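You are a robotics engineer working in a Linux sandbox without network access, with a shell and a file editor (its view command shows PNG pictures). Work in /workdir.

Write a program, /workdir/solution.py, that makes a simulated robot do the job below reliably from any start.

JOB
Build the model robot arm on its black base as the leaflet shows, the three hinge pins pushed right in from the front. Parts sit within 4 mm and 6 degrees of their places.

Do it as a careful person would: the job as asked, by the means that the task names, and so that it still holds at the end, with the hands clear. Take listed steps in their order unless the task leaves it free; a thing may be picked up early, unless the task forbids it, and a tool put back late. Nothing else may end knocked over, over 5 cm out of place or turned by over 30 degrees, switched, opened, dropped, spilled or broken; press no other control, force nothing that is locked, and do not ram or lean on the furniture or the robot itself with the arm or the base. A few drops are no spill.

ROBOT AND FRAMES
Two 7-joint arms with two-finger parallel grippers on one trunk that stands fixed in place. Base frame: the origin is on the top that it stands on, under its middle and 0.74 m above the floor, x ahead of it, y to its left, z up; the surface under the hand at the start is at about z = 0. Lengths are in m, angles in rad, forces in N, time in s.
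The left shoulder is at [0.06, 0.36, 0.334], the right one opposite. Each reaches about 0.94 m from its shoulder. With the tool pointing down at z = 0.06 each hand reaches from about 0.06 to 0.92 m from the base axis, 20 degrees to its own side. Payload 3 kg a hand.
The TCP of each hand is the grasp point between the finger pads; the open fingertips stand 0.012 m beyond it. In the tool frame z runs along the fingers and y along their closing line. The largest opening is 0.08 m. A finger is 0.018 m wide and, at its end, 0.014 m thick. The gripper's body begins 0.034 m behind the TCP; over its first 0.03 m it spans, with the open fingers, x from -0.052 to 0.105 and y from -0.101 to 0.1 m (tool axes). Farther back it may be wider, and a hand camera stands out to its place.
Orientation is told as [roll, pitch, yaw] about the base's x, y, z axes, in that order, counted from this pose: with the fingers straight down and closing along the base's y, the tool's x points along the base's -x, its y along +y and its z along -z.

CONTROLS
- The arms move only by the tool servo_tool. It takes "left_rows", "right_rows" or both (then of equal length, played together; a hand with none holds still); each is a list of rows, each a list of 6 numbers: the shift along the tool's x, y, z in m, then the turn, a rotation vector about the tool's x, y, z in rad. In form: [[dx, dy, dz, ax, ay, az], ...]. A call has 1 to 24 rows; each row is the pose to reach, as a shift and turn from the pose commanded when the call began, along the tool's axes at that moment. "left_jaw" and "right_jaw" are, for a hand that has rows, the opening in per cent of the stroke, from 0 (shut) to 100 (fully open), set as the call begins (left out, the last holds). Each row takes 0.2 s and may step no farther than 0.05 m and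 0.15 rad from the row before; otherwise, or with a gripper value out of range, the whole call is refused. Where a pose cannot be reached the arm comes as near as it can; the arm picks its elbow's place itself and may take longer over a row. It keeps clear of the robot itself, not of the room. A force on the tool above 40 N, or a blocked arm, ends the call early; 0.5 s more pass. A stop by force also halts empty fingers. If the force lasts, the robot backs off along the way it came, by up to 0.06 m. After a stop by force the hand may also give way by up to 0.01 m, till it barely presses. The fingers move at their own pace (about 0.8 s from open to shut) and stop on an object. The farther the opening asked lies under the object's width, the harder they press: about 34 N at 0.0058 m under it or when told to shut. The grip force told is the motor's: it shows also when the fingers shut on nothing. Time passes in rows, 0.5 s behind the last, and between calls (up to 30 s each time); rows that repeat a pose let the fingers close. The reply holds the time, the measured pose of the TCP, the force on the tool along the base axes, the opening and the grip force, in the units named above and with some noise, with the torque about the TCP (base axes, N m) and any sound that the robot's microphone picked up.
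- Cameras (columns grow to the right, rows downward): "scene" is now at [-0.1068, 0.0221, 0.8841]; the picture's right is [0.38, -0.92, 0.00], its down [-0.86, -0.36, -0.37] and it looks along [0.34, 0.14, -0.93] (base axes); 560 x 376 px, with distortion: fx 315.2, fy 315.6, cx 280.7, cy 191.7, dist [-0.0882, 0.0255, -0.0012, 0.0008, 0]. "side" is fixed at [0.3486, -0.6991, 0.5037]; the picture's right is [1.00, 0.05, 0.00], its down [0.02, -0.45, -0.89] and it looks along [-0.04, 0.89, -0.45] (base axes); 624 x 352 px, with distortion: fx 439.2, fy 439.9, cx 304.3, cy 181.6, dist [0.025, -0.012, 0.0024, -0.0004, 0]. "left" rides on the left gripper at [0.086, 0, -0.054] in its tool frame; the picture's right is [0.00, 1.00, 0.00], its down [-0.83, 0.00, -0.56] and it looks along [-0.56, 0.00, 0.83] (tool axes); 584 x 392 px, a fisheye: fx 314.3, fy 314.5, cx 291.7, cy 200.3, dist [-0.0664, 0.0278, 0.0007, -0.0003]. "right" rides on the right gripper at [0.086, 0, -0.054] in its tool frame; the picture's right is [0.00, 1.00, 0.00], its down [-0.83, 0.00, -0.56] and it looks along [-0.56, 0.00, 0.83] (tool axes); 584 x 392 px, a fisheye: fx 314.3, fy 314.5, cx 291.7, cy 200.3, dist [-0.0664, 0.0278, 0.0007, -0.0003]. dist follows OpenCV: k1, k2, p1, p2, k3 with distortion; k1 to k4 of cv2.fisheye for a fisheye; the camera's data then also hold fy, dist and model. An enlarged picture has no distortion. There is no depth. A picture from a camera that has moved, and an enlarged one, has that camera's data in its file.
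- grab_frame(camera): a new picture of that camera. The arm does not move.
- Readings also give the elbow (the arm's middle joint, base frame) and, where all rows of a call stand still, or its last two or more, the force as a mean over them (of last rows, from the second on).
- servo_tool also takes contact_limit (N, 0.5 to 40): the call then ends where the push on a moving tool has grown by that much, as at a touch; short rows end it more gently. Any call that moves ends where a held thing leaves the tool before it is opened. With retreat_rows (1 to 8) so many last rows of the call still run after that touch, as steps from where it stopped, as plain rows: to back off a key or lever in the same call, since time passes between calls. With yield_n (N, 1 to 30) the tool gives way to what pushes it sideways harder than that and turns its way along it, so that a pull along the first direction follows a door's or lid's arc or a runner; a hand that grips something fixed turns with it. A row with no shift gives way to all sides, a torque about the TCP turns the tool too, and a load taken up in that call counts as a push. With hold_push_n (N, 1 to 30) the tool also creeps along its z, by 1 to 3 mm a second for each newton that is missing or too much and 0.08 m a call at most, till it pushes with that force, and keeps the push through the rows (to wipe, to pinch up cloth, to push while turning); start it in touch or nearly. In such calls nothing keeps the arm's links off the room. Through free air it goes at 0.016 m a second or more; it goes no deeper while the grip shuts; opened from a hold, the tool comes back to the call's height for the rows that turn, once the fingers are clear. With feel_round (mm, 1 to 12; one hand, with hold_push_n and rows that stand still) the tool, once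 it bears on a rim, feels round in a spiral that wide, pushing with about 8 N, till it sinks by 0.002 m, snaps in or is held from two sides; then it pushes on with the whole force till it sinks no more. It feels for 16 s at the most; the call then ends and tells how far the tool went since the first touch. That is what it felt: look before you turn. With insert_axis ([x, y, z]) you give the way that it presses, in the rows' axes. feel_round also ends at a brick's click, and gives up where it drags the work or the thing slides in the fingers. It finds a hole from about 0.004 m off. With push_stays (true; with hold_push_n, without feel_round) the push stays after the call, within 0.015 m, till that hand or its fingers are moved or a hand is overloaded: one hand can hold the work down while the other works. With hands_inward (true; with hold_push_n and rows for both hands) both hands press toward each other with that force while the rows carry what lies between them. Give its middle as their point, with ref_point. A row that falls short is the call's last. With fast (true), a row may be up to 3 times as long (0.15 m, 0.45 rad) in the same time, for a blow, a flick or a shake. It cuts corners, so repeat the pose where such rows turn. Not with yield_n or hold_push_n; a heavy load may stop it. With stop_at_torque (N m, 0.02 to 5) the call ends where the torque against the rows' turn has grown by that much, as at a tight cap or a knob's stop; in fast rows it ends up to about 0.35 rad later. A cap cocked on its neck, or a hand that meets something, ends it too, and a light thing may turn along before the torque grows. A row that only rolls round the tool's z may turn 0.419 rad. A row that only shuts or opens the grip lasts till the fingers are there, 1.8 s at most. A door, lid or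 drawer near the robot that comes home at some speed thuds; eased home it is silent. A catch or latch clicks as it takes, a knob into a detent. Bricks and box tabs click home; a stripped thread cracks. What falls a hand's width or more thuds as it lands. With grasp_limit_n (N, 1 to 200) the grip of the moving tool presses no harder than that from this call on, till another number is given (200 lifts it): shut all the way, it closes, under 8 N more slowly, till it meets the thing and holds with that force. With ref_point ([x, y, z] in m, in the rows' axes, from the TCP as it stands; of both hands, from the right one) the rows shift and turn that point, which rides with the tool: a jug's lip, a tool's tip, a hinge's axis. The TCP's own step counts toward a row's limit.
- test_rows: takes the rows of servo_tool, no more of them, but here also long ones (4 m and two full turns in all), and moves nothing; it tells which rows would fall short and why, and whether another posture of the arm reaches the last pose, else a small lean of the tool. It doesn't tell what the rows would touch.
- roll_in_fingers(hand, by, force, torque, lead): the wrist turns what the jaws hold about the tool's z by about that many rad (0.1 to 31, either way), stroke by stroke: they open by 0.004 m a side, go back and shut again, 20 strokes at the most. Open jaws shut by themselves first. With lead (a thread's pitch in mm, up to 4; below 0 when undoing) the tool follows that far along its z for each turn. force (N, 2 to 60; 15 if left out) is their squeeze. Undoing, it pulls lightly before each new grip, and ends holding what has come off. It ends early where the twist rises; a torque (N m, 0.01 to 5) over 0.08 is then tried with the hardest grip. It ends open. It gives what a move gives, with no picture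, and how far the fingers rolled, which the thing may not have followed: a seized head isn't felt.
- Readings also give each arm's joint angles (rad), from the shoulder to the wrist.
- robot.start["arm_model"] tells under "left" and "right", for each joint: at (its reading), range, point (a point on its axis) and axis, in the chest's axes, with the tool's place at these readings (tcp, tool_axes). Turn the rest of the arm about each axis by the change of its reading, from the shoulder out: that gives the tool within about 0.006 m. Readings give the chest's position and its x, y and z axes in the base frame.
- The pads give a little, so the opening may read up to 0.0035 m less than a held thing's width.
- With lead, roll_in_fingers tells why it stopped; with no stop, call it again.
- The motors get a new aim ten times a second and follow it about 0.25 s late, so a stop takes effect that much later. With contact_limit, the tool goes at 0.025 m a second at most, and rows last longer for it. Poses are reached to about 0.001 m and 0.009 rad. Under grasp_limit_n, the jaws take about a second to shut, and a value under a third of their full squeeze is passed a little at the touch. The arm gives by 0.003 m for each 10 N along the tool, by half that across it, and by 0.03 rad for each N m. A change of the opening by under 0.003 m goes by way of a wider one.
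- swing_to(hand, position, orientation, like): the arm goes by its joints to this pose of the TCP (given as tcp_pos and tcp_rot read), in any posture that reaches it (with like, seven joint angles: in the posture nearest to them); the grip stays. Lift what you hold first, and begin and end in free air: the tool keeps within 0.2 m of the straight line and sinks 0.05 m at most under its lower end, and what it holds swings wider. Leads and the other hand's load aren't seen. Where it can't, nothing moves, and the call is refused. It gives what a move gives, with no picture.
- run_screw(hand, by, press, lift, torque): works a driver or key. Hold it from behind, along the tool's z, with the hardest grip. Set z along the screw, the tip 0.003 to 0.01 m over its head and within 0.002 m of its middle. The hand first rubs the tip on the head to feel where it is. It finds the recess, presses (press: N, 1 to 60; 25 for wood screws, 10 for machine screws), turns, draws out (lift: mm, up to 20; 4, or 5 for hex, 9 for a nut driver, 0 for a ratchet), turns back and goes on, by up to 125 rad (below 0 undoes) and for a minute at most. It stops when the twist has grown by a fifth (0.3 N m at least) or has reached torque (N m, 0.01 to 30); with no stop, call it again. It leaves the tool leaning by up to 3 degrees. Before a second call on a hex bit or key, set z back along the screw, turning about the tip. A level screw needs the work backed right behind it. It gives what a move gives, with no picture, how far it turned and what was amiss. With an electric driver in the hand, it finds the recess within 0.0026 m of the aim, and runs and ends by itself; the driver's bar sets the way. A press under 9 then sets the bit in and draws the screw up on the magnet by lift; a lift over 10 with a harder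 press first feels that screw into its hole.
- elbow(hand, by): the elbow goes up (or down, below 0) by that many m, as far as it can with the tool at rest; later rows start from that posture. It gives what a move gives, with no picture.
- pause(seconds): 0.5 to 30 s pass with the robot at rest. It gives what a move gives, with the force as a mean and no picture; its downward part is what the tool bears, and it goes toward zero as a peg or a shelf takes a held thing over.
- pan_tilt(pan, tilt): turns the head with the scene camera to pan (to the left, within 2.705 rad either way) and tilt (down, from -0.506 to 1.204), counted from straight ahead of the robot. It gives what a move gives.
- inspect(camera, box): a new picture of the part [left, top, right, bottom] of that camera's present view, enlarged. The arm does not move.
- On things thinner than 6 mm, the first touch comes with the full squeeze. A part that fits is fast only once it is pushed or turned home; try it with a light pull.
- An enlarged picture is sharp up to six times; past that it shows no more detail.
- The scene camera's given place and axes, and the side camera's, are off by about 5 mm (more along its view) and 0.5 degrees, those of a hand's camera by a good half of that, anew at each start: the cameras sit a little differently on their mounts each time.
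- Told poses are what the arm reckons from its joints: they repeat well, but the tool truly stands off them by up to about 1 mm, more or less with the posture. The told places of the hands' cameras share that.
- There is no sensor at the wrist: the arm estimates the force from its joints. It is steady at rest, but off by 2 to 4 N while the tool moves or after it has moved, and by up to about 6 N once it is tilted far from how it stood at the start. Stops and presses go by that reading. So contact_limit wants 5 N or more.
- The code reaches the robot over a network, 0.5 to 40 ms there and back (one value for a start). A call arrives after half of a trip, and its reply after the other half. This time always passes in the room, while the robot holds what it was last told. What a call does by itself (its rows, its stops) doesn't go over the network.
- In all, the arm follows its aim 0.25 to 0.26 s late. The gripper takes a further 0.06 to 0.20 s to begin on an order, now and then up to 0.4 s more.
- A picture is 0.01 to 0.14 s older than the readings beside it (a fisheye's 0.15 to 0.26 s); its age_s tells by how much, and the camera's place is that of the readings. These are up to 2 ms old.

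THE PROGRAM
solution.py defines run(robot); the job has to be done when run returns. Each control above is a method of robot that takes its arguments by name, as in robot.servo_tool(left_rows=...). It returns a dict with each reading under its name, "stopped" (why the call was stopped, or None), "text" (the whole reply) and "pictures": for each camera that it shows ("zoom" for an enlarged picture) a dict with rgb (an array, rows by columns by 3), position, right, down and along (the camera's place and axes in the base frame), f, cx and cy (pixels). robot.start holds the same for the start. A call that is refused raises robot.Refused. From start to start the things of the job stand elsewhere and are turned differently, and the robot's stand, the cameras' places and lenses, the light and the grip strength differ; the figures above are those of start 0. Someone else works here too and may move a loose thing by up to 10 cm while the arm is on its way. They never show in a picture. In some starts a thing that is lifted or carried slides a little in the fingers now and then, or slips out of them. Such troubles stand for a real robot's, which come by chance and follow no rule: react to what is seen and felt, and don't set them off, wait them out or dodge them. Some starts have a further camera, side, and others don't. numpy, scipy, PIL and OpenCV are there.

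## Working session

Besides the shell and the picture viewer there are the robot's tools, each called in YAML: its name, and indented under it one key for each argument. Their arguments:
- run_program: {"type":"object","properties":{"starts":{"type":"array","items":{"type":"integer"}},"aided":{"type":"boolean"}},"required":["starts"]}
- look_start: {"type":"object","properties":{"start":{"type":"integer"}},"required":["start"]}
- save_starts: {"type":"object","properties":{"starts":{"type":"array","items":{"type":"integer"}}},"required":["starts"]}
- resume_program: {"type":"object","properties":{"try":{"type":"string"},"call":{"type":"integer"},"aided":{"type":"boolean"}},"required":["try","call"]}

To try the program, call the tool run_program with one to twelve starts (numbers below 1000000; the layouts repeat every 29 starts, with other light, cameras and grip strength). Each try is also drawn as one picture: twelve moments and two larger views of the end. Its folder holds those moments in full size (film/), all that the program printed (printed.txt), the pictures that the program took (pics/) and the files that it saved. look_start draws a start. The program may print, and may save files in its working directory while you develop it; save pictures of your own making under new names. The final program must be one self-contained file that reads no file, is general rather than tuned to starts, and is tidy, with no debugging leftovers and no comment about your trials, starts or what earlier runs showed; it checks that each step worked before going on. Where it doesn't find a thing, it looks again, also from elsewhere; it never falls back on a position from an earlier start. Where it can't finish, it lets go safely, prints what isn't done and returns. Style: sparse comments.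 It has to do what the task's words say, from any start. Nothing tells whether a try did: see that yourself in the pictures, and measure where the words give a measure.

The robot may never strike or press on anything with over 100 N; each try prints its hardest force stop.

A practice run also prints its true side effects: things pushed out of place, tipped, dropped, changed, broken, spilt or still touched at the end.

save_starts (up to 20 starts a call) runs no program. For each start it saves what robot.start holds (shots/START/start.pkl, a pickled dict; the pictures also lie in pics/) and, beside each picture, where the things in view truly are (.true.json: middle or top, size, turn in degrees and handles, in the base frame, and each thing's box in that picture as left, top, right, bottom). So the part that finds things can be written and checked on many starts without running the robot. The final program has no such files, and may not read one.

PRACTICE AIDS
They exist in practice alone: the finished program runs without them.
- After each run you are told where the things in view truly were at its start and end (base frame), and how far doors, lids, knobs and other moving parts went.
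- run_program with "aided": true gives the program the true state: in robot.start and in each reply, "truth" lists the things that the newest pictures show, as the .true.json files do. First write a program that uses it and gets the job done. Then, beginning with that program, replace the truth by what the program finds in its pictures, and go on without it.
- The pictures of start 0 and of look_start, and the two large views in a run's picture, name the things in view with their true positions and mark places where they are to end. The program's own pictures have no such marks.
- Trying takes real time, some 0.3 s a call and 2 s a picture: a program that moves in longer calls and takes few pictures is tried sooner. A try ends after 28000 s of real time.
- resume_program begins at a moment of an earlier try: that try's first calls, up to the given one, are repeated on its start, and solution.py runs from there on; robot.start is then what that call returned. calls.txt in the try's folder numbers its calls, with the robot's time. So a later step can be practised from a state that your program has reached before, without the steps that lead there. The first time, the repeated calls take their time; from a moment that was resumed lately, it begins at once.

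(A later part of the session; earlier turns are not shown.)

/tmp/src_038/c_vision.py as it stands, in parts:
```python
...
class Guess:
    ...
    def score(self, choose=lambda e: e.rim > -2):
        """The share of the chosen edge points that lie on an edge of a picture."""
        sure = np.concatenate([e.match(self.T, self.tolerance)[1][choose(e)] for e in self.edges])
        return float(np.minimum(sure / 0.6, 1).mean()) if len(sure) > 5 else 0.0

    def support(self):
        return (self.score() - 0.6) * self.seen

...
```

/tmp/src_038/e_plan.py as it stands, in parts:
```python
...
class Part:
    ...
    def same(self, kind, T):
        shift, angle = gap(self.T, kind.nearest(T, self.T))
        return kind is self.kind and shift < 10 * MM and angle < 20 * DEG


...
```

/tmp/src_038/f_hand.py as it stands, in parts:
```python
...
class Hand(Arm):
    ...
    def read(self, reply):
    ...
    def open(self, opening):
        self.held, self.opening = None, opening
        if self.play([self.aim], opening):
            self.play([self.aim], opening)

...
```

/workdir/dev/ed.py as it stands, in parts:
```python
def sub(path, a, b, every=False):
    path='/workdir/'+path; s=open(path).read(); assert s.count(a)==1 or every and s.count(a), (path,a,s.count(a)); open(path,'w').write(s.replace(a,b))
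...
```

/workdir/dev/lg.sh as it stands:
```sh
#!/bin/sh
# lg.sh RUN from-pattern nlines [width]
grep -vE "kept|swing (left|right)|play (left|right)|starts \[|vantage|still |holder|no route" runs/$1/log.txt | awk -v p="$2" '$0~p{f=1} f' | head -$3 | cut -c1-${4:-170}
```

```bash
cd /workdir && dev/lg.sh 039_start57 "STEP wrist pin" 200 250 | grep -vE " doubt [0-9.]+$| align|plan |check |short |survey|gone base" | sed -E 's/array//g; s/propped tool flange [0-9]+ .*\] \(/propped (/' | head -70 | cut -c1-200
```

```text
 63/25.6 STEP wrist pin | hinge pin left fit [ 0.26 -0.01 -0.97] [ 0.27  0.25 -0.93] skew 0.000 [0.31 0.02 0.2 ]
 63/25.9   spot 0.972 179 [-0.98 -0.1   0.62 -0.02  0.55  5.72] wrong [-0.4  1.4 -0.2]
 63/25.9   spot 0.978 174 [ 0.24 -0.07  0.5  -0.06  0.4   0.8 ] wrong [-0.7  1.5 -0.7]
 67/27.2 NEGATIVE
 72/27.6   seat tool flange 3 [(0.66, 580, ([323., -28., 208.]), ([-0.09, -0.04,  0.99])), (0.52, 703, ([318., -32., 214.]), ([0.1 , 0.33, 0.94])), (0.58, 724, ([312., -26., 228.]), ([-0.39,  0.07,  0
 73/27.6 STEP tool flange | tool flange left fit [ 0.33  0.07 -0.94] [ 0.34  0.04 -0.94] skew 0.000 [ 0.32 -0.02  0.21]
 73/27.9   spot 0.490 291 [ 3.31 -0.11  0.21 -0.25 -1.05 36.66] wrong [118.1 -70.3   8.8]
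 74/27.9   freely 0.542 220 [   2.7    -0.25    9.32  -68.97  497.84 -173.05] wrong [118.7 -70.2  -0.3]
 74/27.9 MISHAP the tool flange is not where it should be
 85/30.0   found tool flange right 1 0.616 [ 0.27 -0.03  0.02] -174.396
 92/30.3 STEP tool flange | tool flange right aside [ 0.2   0.45 -0.87] [ 0.5   0.44 -0.75] skew 0.000 [ 0.53 -0.33  0.03]
 93/30.6   spot 0.357 252 [ 2.59  1.7  -0.06 -0.22 -0.58 81.63] wrong [117.2 -77.5   8.9]
 93/30.6   freely 0.449 260 [  1.64  -3.38   5.35 390.62 -31.71 160.75] wrong [118.2 -72.5   3.5]
 93/30.6 MISHAP the tool flange is not where it should be
110/32.7   propped tool flange 342 [(0.38, 451, ([ 275., -537.,   12.])), (0.43, 452, ([ 288., -539.,    8.])), (0.47, 509, ([268., -34.,  28.])), (0.41, 534, ([266., -38.,  26.])), (0.48, 532, ([268.
118/33.6   seat tool flange 3 [(0.54, 513, ([324., -20., 208.]), ([-0.28, -0.36,  0.89])), (0.53, 717, ([316., -31., 217.]), ([0.28, 0.09, 0.96])), (0.5, 823, ([312., -28., 230.]), ([0.4 , 0.08, 0.91]
120/33.6 STEP tool flange | tool flange right aside [-0.62  0.41 -0.67] [ 0.3  -0.   -0.95] skew 0.000 [ 0.52 -0.34  0.01]
120/33.8   spot 0.375 254 [  2.7   -1.42   9.66 -57.21 231.24 101.06] wrong [123.3 -70.4 -16.8]
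120/33.8   freely 0.382 252 [   2.84   -2.04   11.12   70.61  217.97 -137.27] wrong [123.2 -69.8 -18.2]
120/33.8 MISHAP the tool flange is not where it should be
137/36.0   propped tool flange 337 [(0.42, 410, ([ 285., -540.,    7.])), (0.69, 517, ([271., -34.,  28.])), (0.33, 504, ([ 274., -534.,    9.])), (0.3, 467, ([278., -41.,  21.])), (0.47, 534, ([272.,
146/36.8   seat tool flange 3 [(0.61, 563, ([324., -26., 207.]), ([-0.21, -0.13,  0.97])), (0.42, 654, ([310., -29., 217.]), ([ 0.25, -0.07,  0.96])), (0.49, 736, ([317., -22., 241.]), ([ 0.03, -0.  ,
149/36.9 STEP tool flange | tool flange right aside [ 0.38 -0.04 -0.92] [ 0.64 -0.   -0.77] skew 0.000 [ 0.54 -0.34  0.03]
151/37.2   spot 0.447 259 [-8.28 -2.24  4.59 89.77 51.69 16.85] wrong [128.  -69.4  -5.9]
152/37.2   freely 0.390 265 [   3.26   -5.5    -0.84  217.65   29.02 -218.96] wrong [116.4 -66.1  -0.5]
152/37.2 MISHAP the tool flange is not where it should be
170/40.1   propped tool flange 352 [(0.34, 448, ([394., -59.,  18.])), (0.18, 544, ([379., -57.,  42.])), (0.36, 510, ([265., -32.,  25.])), (0.31, 498, ([ 274., -538.,   11.])), (0.44, 431, ([ 287., 
179/41.0   seat tool flange 3 [(0.57, 454, ([325., -20., 208.]), ([-0.32, -0.37,  0.87])), (0.52, 743, ([317., -31., 217.]), ([0.28, 0.15, 0.95])), (0.49, 742, ([316., -25., 231.]), ([-0.3 , -0.08,  0
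182/41.1 STEP tool flange | tool flange left aside [ 0.07  0.63 -0.77] [-0.42  0.   -0.91] skew 0.000 [0.44 0.48 0.03]
183/41.5   spot 0.666 162 [ -1.64  -3.72  21.72 300.87 147.83 -17.49] wrong [123.1 -68.5 -31.6]
183/41.5   freely 0.509 156 [  -3.59   -6.7    32.55  164.24  175.73 -397.48] wrong [125.1 -65.5 -42.4]
186/41.6 STEP tool flange | tool flange left aside [ 0.77 -0.46 -0.43] [-0.   -0.46 -0.89] skew 0.000 [ 0.52 -0.24  0.01]
188/41.9   spot 0.590 156 [  -0.3    -1.04   22.82 -271.88 -409.25  278.82] wrong [123.4 -67.4 -54.4]
188/41.9   freely 0.538 153 [  -6.58   -1.67   27.22 -292.58  -52.95 -137.53] wrong [129.7 -66.8 -58.8]
188/41.9 MISHAP the tool flange is not where it should be
206/44.2   propped tool flange 352 [(0.42, 442, ([ 288., -539.,    7.])), (0.34, 479, ([ 271., -537.,   12.])), (0.48, 577, ([272., -35.,  14.])), (0.34, 495, ([263., -37.,  29.])), (0.38, 562, ([269.
215/45.1   seat tool flange 3 [(0.69, 625, ([324., -30., 208.]), ([-0.21,  0.  ,  0.98])), (0.55, 550, ([315., -12., 218.]), ([-0.21, -0.01,  0.98])), (0.63, 543, ([317., -18., 241.]), ([ 0.03, -0.06,
215/45.1 STEP tool flange | tool flange right fit [ 0.13  0.03 -0.99] [ 0.   -0.04 -1.  ] skew 0.000 [ 0.32 -0.02  0.21]
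215/45.4   spot 0.300 284 [  -7.43   -4.49   10.89 -715.38  -55.78 -173.76] wrong [  74.5  -71.  -191.5]
215/45.4   freely 0.346 222 [ -2.98   5.25   6.03 143.69 677.43 184.01] wrong [  70.   -80.8 -186.6]
215/45.4 MISHAP the tool flange is not where it should be
234/47.8   propped tool flange 349 [(0.3, 575, ([264., -31.,  13.])), (0.34, 441, ([ 276., -536.,    5.])), (0.37, 396, ([ 289., -538.,   11.])), (0.48, 547, ([272., -34.,  15.])), (0.47, 159, ([ 287.
244/48.7   seat tool flange 3 [(0.7, 510, ([313., -29., 203.]), ([-0.11, -0.03,  0.99])), (0.5, 644, ([321., -30., 214.]), ([-0.04,  0.11,  0.99])), (0.54, 747, ([316., -30., 240.]), ([-0.04,  0.31,  
255/48.9 STEP tool flange | spot to press right aside [ 0.    0.5  -0.87] [ 0.    0.5  -0.87] skew 0.000 [ 0.25 -0.03  0.01]
257/49.4 MISHAP the tool flange had to be pushed clear
272/50.6   seat tool flange 3 [(0.58, 535, ([323., -26., 207.]), ([-0.21, -0.15,  0.97])), (0.4, 618, ([318., -29., 217.]), ([ 0.15, -0.02,  0.99])), (0.49, 719, ([316., -20., 241.]), ([ 0.04, -0.06, 
272/50.6 STEP tool flange | tool flange left fit [ 0.02  0.05 -1.  ] [-0.06 -0.02 -1.  ] skew 0.000 [ 0.32 -0.02  0.21]
272/50.7   spot 0.570 231 [   1.68    7.91    4.31  394.05 -115.91  -33.71] wrong [ 109.1  -89.2 -181.5]
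272/50.7   freely 0.520 251 [   6.15   -6.77    7.73 -630.12 -444.32   66.34] wrong [ 104.7  -74.5 -184.9]
272/50.7 MISHAP the tool flange is not where it should be
291/53.4   propped tool flange 335 [(0.36, 670, ([202., -31.,  20.])), (0.54, 557, ([206., -32.,  20.])), (0.51, 610, ([211., -35.,   8.])), (0.35, 490, ([ 273., -535.,   13.])), (0.53, 589, ([207., -
300/54.3   seat tool flange 3 [(0.66, 549, ([310., -26., 205.]), ([ 0.41, -0.09,  0.91])), (0.5, 753, ([317., -29., 225.]), ([-0.62,  0.13,  0.78])), (0.52, 658, ([317., -28., 228.]), ([ 0.47, -0.03, 
317/54.5 STEP tool flange | spot to press right aside [ 0.    0.5  -0.87] [ 0.    0.5  -0.87] skew 0.000 [ 0.25 -0.03  0.01]
319/55.2 MISHAP the tool flange had to be pushed clear
325/55.7   gone tool flange
333/57.7   found tool flange left 1 0.601 [ 0.39 -0.07  0.01] 179.386
338/58.1 STEP tool flange | tool flange right fit [-0.3   0.   -0.95] [-0.96  0.25  0.09] skew 0.000 [ 0.32 -0.03  0.21]
338/58.2   spot 0.240 251 [ 1.17 -2.61  0.05  0.02 -0.1  57.6 ] wrong [ 33.9 -40.6  12.8]
338/58.2   freely 0.535 196 [ 13.51   2.58  21.35 -87.04 546.7   94.3 ] wrong [ 21.6 -45.8  -8.5]
338/58.2 MISHAP the tool flange is not where it should be
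356/60.5   propped tool flange 404 [(0.51, 572, ([209., -30.,  19.])), (0.33, 475, ([ 274., -535.,   13.])), (0.39, 463, ([ 291., -537.,    6.])), (0.61, 520, ([207., -36.,  10.])), (0.59, 516, ([211.
365/61.3   seat tool flange 3 [(0.65, 564, ([322., -28., 208.]), ([-0.15, -0.01,  0.99])), (0.55, 680, ([316., -32., 215.]), ([0.13, 0.33, 0.94])), (0.57, 725, ([314., -26., 229.]), ([-0.28,  0.07,  0
367/61.4 STEP tool flange | tool flange left aside [-0.04 -0.   -1.  ] [-0.46  0.   -0.89] skew 0.000 [0.46 0.48 0.01]
367/61.6   spot 0.550 260 [ 2.87  0.01  1.25 -6.14 75.84 70.55] wrong [214.  -73.9  14.4]
367/61.6   freely 0.505 260 [   2.43    0.08    1.75 -701.54  -10.71  337.31] wrong [214.4 -74.   13.9]
367/61.6 MISHAP the tool flange is not where it should be
385/63.8   propped tool flange 338 [(0.36, 548, ([205., -26.,  16.])), (0.41, 419, ([ 277., -539.,    3.])), (0.54, 528, ([206., -33.,  17.])), (0.38, 426, ([ 289., -537.,   12.])), (0.46, 648, ([204.
394/64.6   seat tool flange 3 [(0.54, 492, ([325., -19., 208.]), ([-0.31, -0.36,  0.88])), (0.52, 652, ([319., -29., 213.]), ([0.05, 0.1 , 0.99])), (0.52, 746, ([315., -30., 239.]), ([-0.07,  0.37,  0
396/64.6 STEP tool flange | tool flange right fit [ 0.11 -0.01 -0.99] [-0.96  0.25  0.1 ] skew 0.000 [ 0.32 -0.02  0.21]
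397/64.9   spot 0.366 261 [-10.02   2.17   7.42 237.3  443.08  89.33] wrong [223.2 -75.    2.2]
```

```bash
cd /workdir; ls; wc -l src/*.py; grep -n "search_seat\|unsure" src/*.py
```

```text
build.py
dev
kin0.py
kin1.py
lib0.py
mont.py
pics
runs
shots
shots7.pkl
solution.py
src
start0
truth.py
   277 src/a_geom.py
   175 src/b_parts.py
   238 src/c_vision.py
   176 src/d_body.py
   452 src/e_plan.py
   185 src/f_hand.py
   207 src/g_survey.py
   345 src/h_bench.py
   293 src/i_planner.py
   387 src/j_handler.py
   104 src/k_job.py
  2839 total
src/j_handler.py:328:    def search_seat(self, step):
src/j_handler.py:345:            self.parts = [p for p in self.parts if p not in self.unsure(kind)] + [part]
src/j_handler.py:347:    def unsure(self, kind):
src/k_job.py:18:            for part in self.unsure(self.undone()[0].kind):
src/k_job.py:56:            if self.lacking([step.kind]) or self.unsure(step.kind):
src/k_job.py:57:                self.search_seat(step)
```

```bash
cd /workdir; cat src/j_handler.py
```

```text
# ---------------------------------------------------------------- taking, fitting and checking parts

SLIDES = [(x, z, angle) for angle in (0, -9, 9, -18, 18, -28, 28) for x, z in ((0, 0), (0, 7), (7, 0), (-7, 0), (0, -7))]
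SWAYS = [axis * angle * DEG for axis in np.eye(3) for angle in (-4, -2.6, -1.3, 1.3, 2.6, 4)]
OFFSETS = np.array([(0, 0.3), (0, 0.3), (0, 1.2), (1, 0.3), (-1, 0.3), (0, -0.8)]) * MM
NUDGES = np.array([(0, 0), (0, 1.5), (1.5, -1.5), (-3, 0)]) * MM
HOVER, STAGE = 6 * MM, 17 * MM
ON_MODEL = spread(1.5, 1.2)


def corners_of(parts):
    return np.vstack([part.corners for part in parts])


def ticks_up(picture, T):
    """Whether the picture shows the 24 ticks of the dial ring on the upper face of T."""
    track = picture.project(apply(T, rz(DIAL) @ (26.3, 0, 10) * MM))
    shades = np.log(sample(picture.rgb[..., 1].astype(np.float32), track[None]) + 5)
    return abs(np.mean(shades * np.exp(24j * DIAL))) > 0.012


def doubt(guesses, views, step, depthwise):
    """How far a part may be off its host's mouth for all that the views tell; depthwise weighs the way in."""
    part, host = guesses = [Guess(g.shape, g.T, g.prior, g.about) for g in guesses]
    trace(guesses, views, MM, 200)
    way = host.T[:3, :3] @ step.way
    tip = part.T[:3, 3] + way * (part.shape.corners @ (way @ part.T[:3, :3])).max()
    J = np.hstack([lever(tip - part.about), -lever(tip - host.about)])
    along = np.outer(way, way)
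    W = block_diag(np.eye(3) - (1 - depthwise) * along, 25 * MM * (np.eye(3) - step.kind.round * along)) @ J
    return np.sqrt(np.trace(W @ inv(equations(guesses, views, MM)[0])[:12, :12] @ W.T))


class Handler(Planner):
    def approach(self, hand, reach):
        """Brings the hand to the start of a reach, with the other arm out of its way."""
        hand.reach = reach
        self.make_room(hand, self.swept(hand))
        self.travel(hand, reach.trail[0])
        self.assure(hand, [*reach.before, reach.T, *reach.after])
        hand.rest()

    def swept(self, hand, margin=10 * MM):
        return hand.filled(np.vstack([hand.reach.trail[::3], hand.reach.trail[-1]]), hand.gear, margin)

    def assure(self, hand, poses):
        """Makes sure that the robot will let the hand through these poses."""
        if not hand.reaches(poses):
            self.park(self.other(hand), self.swept(hand, 45 * MM))
            if not hand.reaches(poses):
                self.refusals += 1
                raise Mishap(f"the {hand.name} arm cannot follow its path")

    def lose(self, part):
        self.parts = [p for p in self.parts if p not in self.with_riders(part)]
        raise Mishap(f"the {part.kind.name} is not where it should be")

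    def spot(self, hand, part, reach):
        """Measures a part where it lies."""
        view = self.view(hand.camera, part.corners, [part], FIXED, 12 * MM)
        guess = fit([Guess(part.kind.shape, part.T, part.prior)], [view], reach)
        note("  spot", guess.score(), guess.seen, twist_to(part.T, guess.T, part.middle) * 1e3, wrong(Part(part.kind, guess.T)))  # dev
        if guess.score() < 0.85 and part.kind is not BASE:
            free = freely(part.kind, part.T, [view], 10 * MM)
            note("  freely", free.score(), free.seen, twist_to(part.T, free.T, part.middle) * 1e3, wrong(Part(part.kind, free.T)))  # dev
            if free.seen > 30 and free.score() > max(guess.score() + 0.08, 0.7):
                guess, part.prior = free, PROPPED
        keep("pick", [guess], [view], hand=hand.T)  # dev
        if guess.refuted():
            self.refuted.append(part)
            self.lose(part)
        part.T = guess.T
        if part.kind is RING and guess.score() > 0.8 and abs(part.T[2, 2]) > 0.9:
            upright = part.T if part.T[2, 2] > 0 else part.T @ RING_FLIP
            part.T = upright if ticks_up(view.picture, upright) else upright @ RING_FLIP
        return view

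    def examine(self, part):
        """Looks at a part from the side to tell its ends and faces apart."""
        side = unit(np.cross(part.T[:3, 0], EZ))

        def dislike(eye):
            way, view = unit(eye - part.middle), self.planned_view(eye, part.corners, [part])
            seen, whole = (len(Edges(view.picture, part.kind.shape, part.T, MM, hiders).local) for hiders in (view.hiders, ()))
            return 6 * (abs(way @ side) - 0.7) ** 2 + 6 * (way[2] - 0.7) ** 2 + 5 * (1 - seen / whole)

        hand, part.examined = self.observer(self.hands, part.middle, dislike), True
        if hand:
            view = self.spot(hand, part, 8 * MM)
            guesses = [fit([Guess(part.kind.shape, part.T @ twin, part.prior)], [view], 4 * MM, 1500) for twin in part.kind.twins]
            note("  twins", [(round(g.score(), 2), round(g.score(lambda e: e.rim >= 0), 2)) for g in guesses])  # dev
            keep("twins", [max(guesses, key=Guess.support)], [view], hand=hand.T)  # dev
            part.T = max(guesses, key=lambda guess: guess.score() + guess.score(lambda e: e.rim >= 0)).T

    def pick(self, transfer):
        """Takes the part and tells so, unless it lies so differently that a new plan is called for."""
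        hand, reach, part, planned = transfer.hand, transfer.take, transfer.part, transfer.part.T
        hand.open(reach.opening)
        self.approach(hand, reach)
        self.spot(hand, part, 8 * MM)
        if apart(part.T, planned, 4, 5):
            hand.back_out()
            return False
        near = blend(reach.before[0], reach.T, 0.35)
        hand.way_out = [part.T @ inv(planned) @ reach.before[0]]
        hand.move(hand.way_out[0], part.T @ inv(planned) @ near, step=8 * MM)
        hand.rest()
        self.spot(hand, part, 4 * MM)
        if apart(part.T, planned, 8, 12):
            hand.back_out()
            return False
        change = part.T @ inv(planned)
        hand.settle(change @ near, unit((reach.before[0] - reach.T)[:3, 3]))
        hand.move(change @ reach.T, step=4 * MM, contact_limit=10)
        hand.shut(part, transfer.grip)
        part.outward, hand.way_out = UP, [change @ T for T in reach.after]
        (self.slide if part.kind is BASE else Hand.back_out)(hand)
        return hand.held

    def slide(self, hand):
        """Moves the base, too heavy for a safe grip, low over the table; small circles ease the turn where it drags."""
        base, (end, above) = hand.held, hand.way_out
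        self.slides += 1
        for _ in range(4):
            start, goal = (at_height(T, end[2, 3] + 8 * MM) for T in (hand.aim, end))
            n = int(np.dot(gap(start, goal), (0.8 / MM, 1 / DEG))) + 5
            rows = np.arange(n + 12)
            circles = 8 * MM * np.minimum(np.minimum(rows, rows[::-1]) / 5, 1)[:, None] * (rz(rows / 2) @ EX)
            if not hand.play([shifted(blend(start, goal, min(row / n, 1)), circles[row]) for row in rows]) or not hand.holds:
                break
        hand.play(straight(hand.T, at_height(hand.T, end[2, 3]), 1.5 * MM), contact_limit=12)
        hand.way_out = [hand.aim @ inv(end) @ above]
        hand.open(STROKE / 1.5)
        base.T = at_height(pose(rz(heading(base.T)), base.T[:3, 3]), 0)
        hand.back_out()
        self.spot(hand, base, 20 * MM)

    def swaying(self, part):
        """A guess at a part of the model, which rocks in its joints, and the poses that it may have rocked to."""
        if part.kind is BASE:
            return Guess(BASE.shape, part.T, spread([2, 2, 0.7], [0.3, 0.3, 1.5])), []
        foot = apply(self.base.T, 50 * MM * EZ)
        sway = lever(part.middle - foot)[:, 3:] * 2 * DEG
        return (Guess(part.kind.shape, part.T, inv(inv(spread(1, 1)) + sway @ sway.T)),
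                [twisted(part.T, np.r_[0, 0, 0, self.base.T[:3, :3] @ angles], foot) for angles in SWAYS])

    def snap(self, hand, cameras, parts, border=8 * MM):
        """Views of the part in the hand and, if there is one, of its host."""
        if not hand.holds:
            raise Mishap(f"the {hand.held.kind.name} has left the fingers")
        return [self.view(camera, corners_of(parts), parts, HAND_CAMERA if camera is hand.camera else OTHER_CAMERA, border)
                for camera in cameras]

    def measure(self, hand, parts, views, least=0.72):
        """Fits the held part, which may have slid in the fingers, and its host to the views."""
        part, *hosts = parts
        axes, pads = hand.T[:3, :3], apply(hand.T, PAD_MIDDLE * EZ)
        held = (Guess(part.kind.shape, part.T, spread([1.5, 0.4, 1.5], [0.6, 2.5, 0.6], axes), pads),
                [twisted(part.T, np.r_[axes @ (x, 0, z) * MM, axes[:, 1] * angle * DEG], pads) for x, z, angle in SLIDES[1:]])
        guesses, alternatives = zip(held, *map(self.swaying, hosts))
        guesses = refit(guesses, views, alternatives, (least, 0.8))
        note("  align", [(round(g.score(), 2), g.seen) for g in guesses], "held", np.kron(np.eye(2), axes.T) @ twist_to(part.T, guesses[0].T, pads) * 1e3, "host", hosts and twist_to(hosts[0].T, guesses[1].T, hosts[0].middle) * 1e3, wrong(*[Part(p.kind, g.T) for p, g in zip(parts, guesses)]))  # dev
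        keep("align " + part.kind.name, *LAST, hand=hand.T)  # dev
        return guesses

    def accept(self, hand, parts, guesses):
        if any(guess.refuted(0.5) for guess in guesses):
            raise Mishap(f"the {hand.held.kind.name} or its seat does not look as it should")
        for part, guess in zip(parts, guesses):
            self.shift(part, guess.T)
        hand.grip = Grip(inv(hand.held.T) @ hand.T, hand.grip.width, hand.grip.cost)

    def sits_as_planned(self, transfer):
        hand, parts = transfer.hand, [transfer.hand.held]
        self.accept(hand, parts, self.measure(hand, parts, self.snap(hand, [hand.camera], parts, 18 * MM), np.inf))
        return not apart(hand.grip.T, transfer.grip.T, 3.5, 4)

    def second_opinion(self, hands, parts, rate, reserved=()):
        """A view of a part and its host from where it leaves least doubt, as rate tells; none if no hand gets there."""
        points = corners_of(parts)
        hand = self.observer(hands, (points.min(0) + points.max(0)) / 2,
                             lambda eye: 3 / MM * rate([self.planned_view(eye, points, parts)]), reserved)
        return [self.view(hand.camera, points, parts, OTHER_CAMERA)] if hand else []

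    def align(self, hand, step, looks):
        """Measures the held part against its host with its own camera, and with the other from where it helps most."""
        parts = [hand.held, self.host(step)]
        views = self.snap(hand, [hand.camera], parts)
        guesses = self.measure(hand, parts, views)
        for look in range(2):
            if look < looks or doubt(guesses, views, step, 0.3) > 0.65 * MM:
                views += self.second_opinion([self.other(hand)], parts, lambda more: doubt(guesses, views + more, step, 0.3),
                                             [self.swept(hand)])
                guesses = self.measure(hand, parts, views)
        note("  doubt", doubt(guesses, views, step, 0.3) / MM)  # dev
        self.accept(hand, parts, guesses)

    def seat_pose(self, hand, step, short):
        """The tool's pose that has the held part that far short of its place."""
        return shifted(step.kind.nearest(self.goal(step), hand.held.T) @ hand.grip.T, -short * self.way(step))

    def short(self, part, step):
        return (self.goal(step)[:3, 3] - part.T[:3, 3]) @ self.way(step)

    def across(self, step):
        return self.host(step).T[:3, :3] @ np.eye(3)[step.way == 0].T

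    def remeasure(self, hand, parts):
        hand.rest()
        self.accept(hand, parts, self.measure(hand, parts, self.snap(hand, self.cameras(parts), parts)))

    def push_home(self, hand, step):
        """Slides the held part in, by stages where the model could be pushed over; tells whether it got home."""
        parts, way, stalls = [hand.held, self.host(step)], self.way(step), 0
        while stalls < len(NUDGES):
            before, rest = self.short(hand.held, step), self.goal(step)
            travel = STAGE if step.level and before > STAGE + 3 * MM else before + 1.5 * MM
            hand.play(straight(hand.aim, shifted(hand.aim, travel * way), 2.5 * MM), contact_limit=5 + stalls)
            if step.level or stalls or not hand.holds:
                self.remeasure(hand, parts)
            now, given = self.short(hand.held, step), (self.goal(step) - rest)[:3, 3] @ way
            note("  short", now * 1e3, "given", given * 1e3, "push", hand.force @ way, wrong(*parts))  # dev
            if now < (3 if step.level or stalls else 1.2) * MM:
                return True
            at_mouth = now > step.depth - 3 * MM
            if at_mouth or now > before - 1.5 * MM or given > 7 * MM:
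                ease = self.across(step) @ NUDGES[stalls] * step.level - (max(given, 0) + 2 * MM) * way
                hand.move(shifted(hand.aim, ease), step=2.5 * MM)
                self.shift(parts[1], shifted(parts[1].T, -max(given, 0) * way))
                self.remeasure(hand, parts)
                if step.level and now < 9 * MM:  # the rest is better pressed than tried anew
                    return True
                stalls = len(NUDGES) if at_mouth else stalls + 1
        hand.move(shifted(hand.aim, (self.short(hand.held, step) - step.depth - HOVER) * way), step=4 * MM)
        if step.kind is PIN and not at_mouth:
            raise Mishap(f"the holes for the {step.title} are not in line")
        return False

    def seat(self, hand, step):
        """Lines the held part up before its seat and slides it in, a little to each side if it will not go."""
        start = hand.aim
        for attempt, offset in enumerate(OFFSETS):
            for _ in range(3):
                hover = self.seat_pose(hand, step, step.depth + HOVER)
                hand.way_out = [hover, start]
                hand.move(hover, step=5 * MM, contact_limit=10)
                hand.rest()
                self.align(hand, step, 1 + (attempt == 1))
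                if not apart(hover, self.seat_pose(hand, step, step.depth + HOVER), 4, 4):
                    break
            home = self.seat_pose(hand, step, 0)
            self.assure(hand, [home, home @ inv(hand.reach.T) @ hand.reach.after[0]])
            hand.settle(shifted(self.seat_pose(hand, step, step.depth + 2.5 * MM), self.across(step) @ offset), -self.way(step))
            if self.push_home(hand, step):
                return
        raise Mishap(f"the {step.title} does not go in")

    def release(self, hand):
        hand.way_out = [hand.aim @ inv(hand.reach.T) @ T for T in hand.reach.after]
        hand.open(hand.reach.opening)
        hand.back_out()

    def insert(self, transfer):
        hand, part, step = transfer.hand, transfer.hand.held, transfer.goal.step
        self.approach(hand, transfer.put)
        if self.sits_as_planned(transfer):
            self.seat(hand, step)
            part.step, part.T, hand.held = step, step.kind.nearest(part.T, self.goal(step)), None
            self.release(hand)
            hand.open(STROKE)
            self.confirm(step)

    def set_down(self, transfer):
        hand, part = transfer.hand, transfer.hand.held
        self.approach(hand, transfer.put)
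        if self.sits_as_planned(transfer):
            goal = part.kind.nearest(transfer.goal.T, part.T)
            T = goal @ hand.grip.T
            hand.way_out = [shifted(T, DOWN_TO_TABLE), hand.aim]
            hand.move(hand.way_out[0])
            hand.settle(shifted(T, 7 * MM * EZ), EZ)
            for _ in range(3):
                if hand.T[2, 3] > T[2, 3] + MM:
                    hand.play(straight(hand.aim, shifted(T, -2 * MM * EZ), 1.5 * MM), contact_limit=5)
            part.T, part.prior, part.moves, hand.held = goal, ON_TABLE, part.moves + 1, None
            self.release(hand)
            self.spot(hand, part, 8 * MM)

    def weigh_up(self, step, views):
        """Measures a fitted part against its host, wherever along its way in it may be."""
        part, host = self.fitted(step), self.host(step)
        for _ in range(2):
            home = step.kind.nearest(self.goal(step), part.T)
            own = (Guess(step.kind.shape, shifted(home, -self.way(step) * self.short(part, step)), ON_MODEL),
                   [part.T] + [shifted(home, -self.way(step) * s) for s in np.arange(0, step.depth, 5 * MM)])
            guesses, alternatives = zip(own, self.swaying(host))
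            guesses = refit(guesses, views, alternatives, (np.inf, 0.8))
            if guesses[1].refuted(0.5):
                break
            self.shift(host, guesses[1].T)
        if not any(guess.refuted(0.5) for guess in guesses):
            self.shift(part, guesses[0].T)
        keep("after " + step.title, *LAST)  # dev
        note("  check", step.title, [(round(g.score(), 2), g.seen) for g in guesses], "doubt", doubt(guesses, views, step, 1) / MM, "rel", twist_to(step.place, step.kind.nearest(inv(host.T) @ part.T, step.place), step.place[:3, 3]) * 1e3, wrong(part, host))  # dev
        return guesses

    def sits(self, step, shift, angle):
        return not apart(step.kind.nearest(self.fitted(step).T, self.goal(step)), self.goal(step), shift, angle)

    def look_over(self, step):
        """Finds out how a fitted part sits; if the cameras leave doubt where they are, one goes to a better place."""
        parts = [self.fitted(step), self.host(step)]
        views = [self.view(camera, corners_of(parts), parts, OTHER_CAMERA) for camera in self.cameras(parts)]
        guesses = self.weigh_up(step, views) if views else [Guess(step.kind.shape, parts[0].T, ON_MODEL), self.swaying(parts[1])[0]]
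        if views and any(guess.refuted() for guess in guesses):
            views = []
        if doubt(guesses, views, step, 1) > MM or not self.sits(step, 2.5, 5):
            views += self.second_opinion(self.hands, parts, lambda more: doubt(guesses, views + more, step, 1))
            if views:
                own, host = self.weigh_up(step, views)
                if host.refuted(0.5):
                    raise Mishap("the model is not where it was")
                if own.refuted(0.5):
                    self.lose(parts[0])

    def search_seat(self, step):
        """Looks whether a part that is not surely on the table has fallen onto its own seat, or into it."""
        kind, host, outward = step.kind, self.host(step), -self.way(step) * (step.depth + HOVER)
        part, views = Part(kind, shifted(self.goal(step), outward / 2), prior=PROPPED), []
        guesses = [Guess(kind.shape, part.T, PROPPED), self.swaying(host)[0]]
        for _ in range(3):
            views += self.second_opinion(self.hands, [part, host], lambda more: doubt(guesses, views + more, step, 1))
        if not views:
            return
        self.shift(host, fit(guesses[1:], views, 5 * MM).T)
        views = [View(view.picture, view.hiders + [(host.kind.shape, host.T)]) for view in views]
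        found = [freely(kind, shifted(self.goal(step), share * outward), views, 8 * MM) for share in (0, 0.3, 0.6, 0.9)]
        best = max(found, key=Guess.support)
        note("  seat", kind.name, len(views), [(round(g.score(), 2), g.seen, (apply(g.T, kind.shape.middle) * 1e3).round(), g.T[:3, 2].round(2)) for g in found], wrong(Part(kind, best.T)))  # dev
        keep("seat", [best, guesses[1]], views)  # dev
        if best.support() > 20 and not any(p.same(kind, best.T) for p in self.refuted):
            part.T, part.outward, part.due = best.T, outward, step
            self.parts = [p for p in self.parts if p not in self.unsure(kind)] + [part]

    def unsure(self, kind):
        return [part for part in self.loose(kind) if part.prior is PROPPED]

    def poke(self, transfer, beyond, force):
        """Takes closed fingers along a reach, and on beyond it till they push with that force."""
        hand, reach = transfer.hand, transfer.put
        hand.open(0.0)
        self.approach(hand, reach)
        hand.way_out = reach.before[::-1]
        hand.move(*reach.before[1:], reach.T, step=4 * MM, contact_limit=8)
        hand.play(straight(hand.aim, shifted(reach.T, beyond), 1.2 * MM), contact_limit=force)
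        hand.move(reach.T, step=3 * MM)
        hand.back_out()
        hand.open(STROKE)

    def press(self, step):
        """Pushes a part the rest of its way with closed fingers; tells whether a free hand could get at it."""
        part, way = self.fitted(step), self.way(step)
        travel = self.short(part, step) + 10 * MM
        outer = next((p for p in self.with_riders(part)[::-1] if self.way(p.step) @ way > 0.9))
        heel = outer.T[:3, 3] + way * (((outer.corners - outer.T[:3, 3]) @ way).min() - 3 * MM)
        spot = Part(DOT, pose(swing_between(EZ, -way), heel))
        transfers = cheapest([(cost, [(Visit(space, spot, -run_up * way, False, POKES),)])
                              for space in self.spaces(self.standing(), None) if not space.arm.held
                              for cost, run_up in ((0, 10 * MM), (2, 3 * MM))], 11)[1]
        note("PRESS", step.title, self.short(part, step) * 1e3, transfers and (transfers[0].hand.name, transfers[0].put.T[:3, 2], transfers[0].put.cost))  # dev
        if transfers:
            part.presses += 1
            self.poke(transfers[0], travel * way, 4 + part.presses)
        return bool(transfers)

    def confirm(self, step):
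        """Checks a fitted part, presses it home if it stands short, and has it fitted anew if it sits wrong."""
        part, slack = self.fitted(step), 1.6 if step.kind is FOREARM else 1.0
        self.look_over(step)
        while (step.level and part.presses < 4 and self.short(part, step) > (slack + 0.4 * part.presses) * MM
               and self.press(step)):
            self.look_over(step)
        if not self.sits(step, 3.5, 6) and self.with_riders(part) == [part]:
            note("UNFIT", step.title)  # dev
            part.step, part.outward = None, -self.way(step) * (step.depth + HOVER)
```

```bash
cd /workdir; cat src/k_job.py
```

```text
# ---------------------------------------------------------------- the job

UNLOCKED = [step for step in LEAFLET if step.kind in (PIN, MOTOR, FOREARM, STYLUS)]


class Job(Handler):
    def advance(self):
        """Makes one transfer."""
        if self.lacking([BASE]):
            raise Mishap("the base is not to be seen")
        for part in self.standing():
            if not part.examined:
                self.examine(part)
        transfer, *_ = self.plan() or [None]
        if not transfer:
            for part in self.unsure(self.undone()[0].kind):
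                self.refuted.append(part)
                self.parts.remove(part)
            raise Mishap(f"no way to fit the {self.undone()[0].title}")
        note("STEP", self.undone()[0].title, "|", transfer.part.kind.name, transfer.hand.name, "fit" if transfer.goal.step else "aside", transfer.take.T[:3, 2], transfer.put.T[:3, 2], "skew", transfer.take.skew, transfer.goal.middle)  # dev
        if transfer.part.kind is DOT:
            self.poke(transfer, np.zeros(3), 8)
            raise Mishap(f"the {self.undone()[0].title} had to be pushed clear")
        if transfer.hand.held or self.pick(transfer):
            (self.insert if transfer.goal.step else self.set_down)(transfer)

    def review(self):
        """Checks all that may have worked loose, and again if something had to be pressed."""
        steps, presses = UNLOCKED, -1
        while not self.undone() and presses < (presses := sum(part.presses for part in self.parts)):
            note("REVIEW")  # dev
            for step in steps:
                self.confirm(step)
            steps = [step for step in steps if step.level]

    def back_off(self):
        """Brings both hands into free air; a part that has left the fingers has to be found again."""
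        for hand in self.hands:
            hand.rest()
            hand.shunned += [hand.reach.T] if hand.reach else []
            if not hand.holds:
                self.parts = [part for part in self.parts if part is not hand.held]
                hand.open(hand.opening)
            hand.back_out()

    def take_stock(self):
        """After a setback, finds out where the loose parts are and whether the model's arm has worked loose."""
        self.back_off()
        self.survey()
        for step in LEAFLET:
            if step.kind in (FOREARM, WRIST) and self.fitted(step):
                self.confirm(step)
        for step in self.undone()[:1]:
            if self.lacking([step.kind]) or self.unsure(step.kind):
                self.search_seat(step)

    def build(self):
        if self.surveyed:
            self.take_stock()
        else:
            self.first_survey()
        for _ in range(3 * len(LEAFLET)):
            self.review()
            if not self.undone():
                return
            self.advance()

    def leave(self):
        """Puts down what is still held and parks both arms."""
        self.back_off()
        for hand in self.hands * 3:
            if hand.held and (transfers := self.riddance(hand)):
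                self.set_down(transfers[0])
        for hand in self.hands:
            if hand.held:
                above = hand.aim
                hand.play(straight(above, at_height(above, 0), 4 * MM), contact_limit=6)
                hand.open(min(hand.width + 12 * MM, STROKE))
                hand.move(above)
            self.travel(hand, PARKED)

    def persist(self, action, tries):
        """Repeats an action till it ends well, or has gone wrong that often at one step of the leaflet."""
        failures = [0] * (len(LEAFLET) + 1)
        while max(failures) < tries:
            try:
                return action()
            except (Mishap, self.robot.Refused, np.linalg.LinAlgError) as mishap:
                note("MISHAP", mishap)  # dev
                print("Setback:", mishap)
                failures[len(self.undone())] += 1


def run(robot):
    robot = Recorder(robot)  # dev
    job = Job(robot)
    job.persist(job.build, 12)
    job.persist(job.leave, 3)
    for step in LEAFLET:
        if not job.fitted(step) or step in UNLOCKED and not job.sits(step, 4, 6):
            print("Not done:", step.title)
    finale(job)  # dev
```

```bash
cd /workdir; export OMP_NUM_THREADS=1 OPENBLAS_NUM_THREADS=1; grep -n "def support" -A4 src/*.py; python - <<'E'
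exec(open('dev/ed.py').read())
sub('src/j_handler.py','        if best.support() > 20 and not any(p.same(kind, best.T) for p in self.refuted):','        if best.score() > 0.8 and best.support() > 20 and not any(p.same(kind, best.T) for p in self.refuted):')
E
python build.py dev; sed -n 1,25p dev/mock.py; (timeout 400 python dev/mock.py 3 1 0.03 > /tmp/m1.txt 2>&1 &) ; timeout 400 python dev/mock.py 7 2 0.03 > /tmp/m2.txt 2>&1; sleep 5; tail -4 /tmp/m1.txt /tmp/m2.txt | cut -c1-200
```

```text
src/c_vision.py:153:    def support(self):
src/c_vision.py-154-        return (self.score() - 0.6) * self.seen
src/c_vision.py-155-
src/c_vision.py-156-    def refuted(self, least=0.6):
src/c_vision.py-157-        return self.seen > 30 and self.score() < least
2895 lines
"""a kinematic stand-in for the robot, with drawn pictures and troubles: mock.py START SEED TROUBLE"""
import sys,os
exec(open('/workdir/dev/sim.py').read().replace("'sim.py' in","'nosim' in").replace('def run(s)','def rehearse(s)'))
exec(open('/workdir/dev/hooks.py').read())
ticks_up=lambda picture,T: True
COL=dict(black=(35,34,33),grey=(130,125,122),teal=(70,112,110),blue=(65,90,132),yellow=(200,167,66),red=(170,72,59),white=(215,207,203),metal=(175,170,165))
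SUN=unit(np.array([.35,.55,.8]))
@functools.cache
def soft(so):
    if so.bevel<.002: return so
    dirs=unit(np.array([d for d in itertools.product((-1,-.4,0,.4,1),repeat=3) if max(map(abs,d))==1]))
    core=so.corners-np.sign(so.corners-so.middle)*so.bevel
    return Solid((core[:,None]+dirs*so.bevel).reshape(-1,3)/MM,so.colour)
class Mock:
    class Refused(Exception): pass
    def __init__(s,start,seed,trouble):
        j=setup(start); s.parts=j.parts; s.start=j.robot.start; s.rng=np.random.default_rng(seed); s.tr=trouble; s.j=j; s.t=0
        s.arm={n:Arm(s.start,n) for n in('left','right')}; s.q={n:np.array(s.start[n+'_joint angles']) for n in s.arm}
        s.aim={n:s.arm[n].tool(s.q[n]) for n in s.arm}; s.w={n:.08 for n in s.arm}; s.held={n:None for n in s.arm}; s.off={n:np.eye(4) for n in s.arm}
        s.scene=pose(np.array([[.2002,-.9798,0],[-.9021,-.1843,-.3901],[.3822,.0781,-.9208]]).T,(-.1017,.0119,.8856)); s.scene=camera_pose(dict(right=s.scene[:3,0],down=s.scene[:3,1],along=s.scene[:3,2],position=s.scene[:3,3]))
        s.fix={n:pose(turn(s.rng.normal(0,.003,3)),s.rng.normal(0,.002,3)) for n in('left','right','scene')}; s.stuck={}
    def luck(s,p): return s.rng.random()<p*s.tr
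    def T(s,n): return s.arm[n].tool(s.q[n])
    def reply(s,stopped=None,text=''):
        s.t+=1; r=dict(stopped=stopped,text=text,time=s.t,pictures={})
tail: option used in invalid context -- 4
```

```bash
cd /workdir; export OMP_NUM_THREADS=1 OPENBLAS_NUM_THREADS=1; for f in /tmp/m1.txt /tmp/m2.txt; do tail -n 3 $f | cut -c1-200; done; pgrep -f mock.py; cat build.py; python build.py; python dev/lint.py; grep -n "note(\|keep(\|LAST\|wrong(\|truth\|Recorder\|finale\|open(" solution.py | head -30
```

```text
Setback: the model is not where it was
3 1 truth: [] 133s
7 2 truth: [] 127s
import glob,sys
dev=len(sys.argv)>1
text=''.join(open(f).read() for f in sorted(glob.glob('/workdir/src/*.py')))
if dev: text+='\n\n'+open('/workdir/dev/hooks.py').read()+''.join(open(f).read() for f in sys.argv[2:])
else: text=''.join(l for l in text.splitlines(True) if not l.rstrip().endswith('# dev'))
compile(text,'solution.py','exec'); open('/workdir/solution.py','w').write(text); print(len(text.splitlines()),'lines')
2795 lines
unused globals ['run']
foreign attrs {'cache': 1086, 'as_matrix': 1327, 'as_rotvec': 59, 'vertices': 125, 'equations': 126, 'simplices': 159, 'pan_tilt': 1344, 'inspect': 1364, 'as_euler': 1483, 'Refused': 1487, 'neighbors': 133, 'default_rng': 1030, 'from_matrix': 1327, 'servo_tool': 1436, 'pause': 1453, 'swing_to': 1485, 'uniform': 1032, 'test_rows': 1429, 'at': 1202, 'grab_frame': 1377, 'from_euler': 1410}
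unused attrs ['force', 'skew']
long lines 34
1455:    def open(self, opening):
1820:                    hand.open(STROKE)
2419:        hand.open(reach.opening)
2454:        hand.open(STROKE / 1.5)
2577:        hand.open(hand.reach.opening)
2587:            hand.open(STROKE)
2664:        hand.open(0.0)
2671:        hand.open(STROKE)
2739:                hand.open(hand.opening)
2774:                hand.open(min(hand.width + 12 * MM, STROKE))
```

```bash
cd /workdir; grep -n "\.force\|skew" src/*.py | cut -c1-190; grep -n "#" solution.py | cut -c1-170; head -20 solution.py
```

```text
src/e_plan.py:244:def skewed(tools, skew):
src/e_plan.py:247:    tools[..., :3, :3] = rz(skew) @ tools[..., :3, :3]
src/e_plan.py:252:def span(width, skew):
src/e_plan.py:253:    """How far apart the pads stand on a part that lies askew between them."""
src/e_plan.py:254:    return width / np.cos(skew) + 20 * MM * np.tan(abs(skew))
src/e_plan.py:257:def skew_cost(skew, width):
src/e_plan.py:259:    return np.where((abs(skew) > 40 * DEG) & (width > 12 * MM), np.inf, (skew != 0) * 1.5 + 3 * abs(skew))
src/e_plan.py:285:    def __init__(self, before, T, after, opening, skew, trails, costs):
src/e_plan.py:286:        self.before, self.T, self.after, self.opening, self.skew = before, T, after, opening, skew
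src/e_plan.py:302:    def __init__(self, space, part, outward, taking, grips=None, askew=False):
src/e_plan.py:308:        askew = askew and not (part.kind.round and (abs(part.T[2, 2]) > 0.5 or part.corners[:, 2].min() > 3 * MM))
src/e_plan.py:309:        skews = SKEWS[:SKEWABLE.get(part.kind, 1) if askew else 1]
src/e_plan.py:310:        self.skews = np.repeat(skews, self.tools.shape[1])
src/e_plan.py:311:        self.tools = np.concatenate([skewed(self.tools, skew) for skew in skews], 1)
src/e_plan.py:312:        self.extra = skew_cost(self.skews, np.array([[grip.width] for grip in self.grips]))
src/e_plan.py:343:            reach = self.reaches[g, k] = self.reach(self.tools[g, k], grip, self.skews[k])
src/e_plan.py:384:    def reach(self, T, grip, skew):
src/e_plan.py:385:        if skew:
src/e_plan.py:390:        second, empty, opening = self.empty_path(T, span(grip.width, skew)) if loaded else (np.inf, None, None)
src/e_plan.py:405:        return Reach(before, T, after, opening, skew, trails[ok], costs) if costs.min() < np.inf else None
src/f_hand.py:99:        self.force = np.array(reply.get(name + "_mean force", reply[name + "_contact_force"]))
src/f_hand.py:124:            note("play", self.name, len(poses[k:k + 24]), options, "err", twist_to(poses[k:k + 24][-1], self.T, self.T[:3, 3]) * 1e3, "F", self.force, "M", reply[self.name 
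src/i_planner.py:60:    def beginnings(self, part, parts, askew=False):
src/i_planner.py:64:                or [(space, (Visit(space, part, part.outward, True, askew=askew),), None) for space in spaces])
src/i_planner.py:67:        """Those beginnings by which a part can be had at all, if need be gripped askew."""
src/j_handler.py:224:            note("  short", now * 1e3, "given", given * 1e3, "push", hand.force @ way, wrong(*parts))  # dev
src/k_job.py:22:        note("STEP", self.undone()[0].title, "|", transfer.part.kind.name, transfer.hand.name, "fit" if transfer.goal.step else "aside", transfer.take.T[:3, 2], transfer.put.
19:# ---------------------------------------------------------------- geometry
117:# ---------------------------------------------------------------- shapes (given in mm)
279:# ---------------------------------------------------------------- the kit and the leaflet
454:# ---------------------------------------------------------------- pictures and edge fitting
675:            # neighbouring points err alike, so many of them count for little more than a few
677:            # one picture tells little of how far away a shape is, as its size and its edges are not known exactly
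690:# ---------------------------------------------------------------- the robot's own build
696:# balls (x, y, z, radius in mm) that cover each link of the right arm; the left arm is its mirror image
865:# ---------------------------------------------------------------- free space
1066:# ---------------------------------------------------------------- grips and reaches
1317:# ---------------------------------------------------------------- hands and cameras
1499:# ---------------------------------------------------------------- finding things on the table
1501:# log(red / green) and log(blue / green), counted from those of the wood
1693:    # a thing that is wide, or goes on past the pictures' edge, is a leaflet, which leans back from its front edge
1705:# ---------------------------------------------------------------- moving about the bench
2037:# ---------------------------------------------------------------- what to do next
2139:            if kind in ASLANT and part.T[2, 2] < -0.7:  # an upturned part is let go aslant, so that it topples over
2327:# ---------------------------------------------------------------- taking, fitting and checking parts
2548:                if step.level and now < 9 * MM:  # the rest is better pressed than tried anew
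2699:# ---------------------------------------------------------------- the job
"""Builds the model robot arm of the leaflet: find a part, plan a grip, measure it in the hand, fit it, check it."""
import copy
import functools
import heapq
import itertools

import cv2
import numpy as np
from numpy.linalg import inv, norm
from scipy.linalg import block_diag
from scipy.spatial import ConvexHull
from scipy.spatial.transform import Rotation

MM = 1e-3
DEG = np.pi / 180
EX, EY, EZ = np.eye(3)


# ---------------------------------------------------------------- geometry
```

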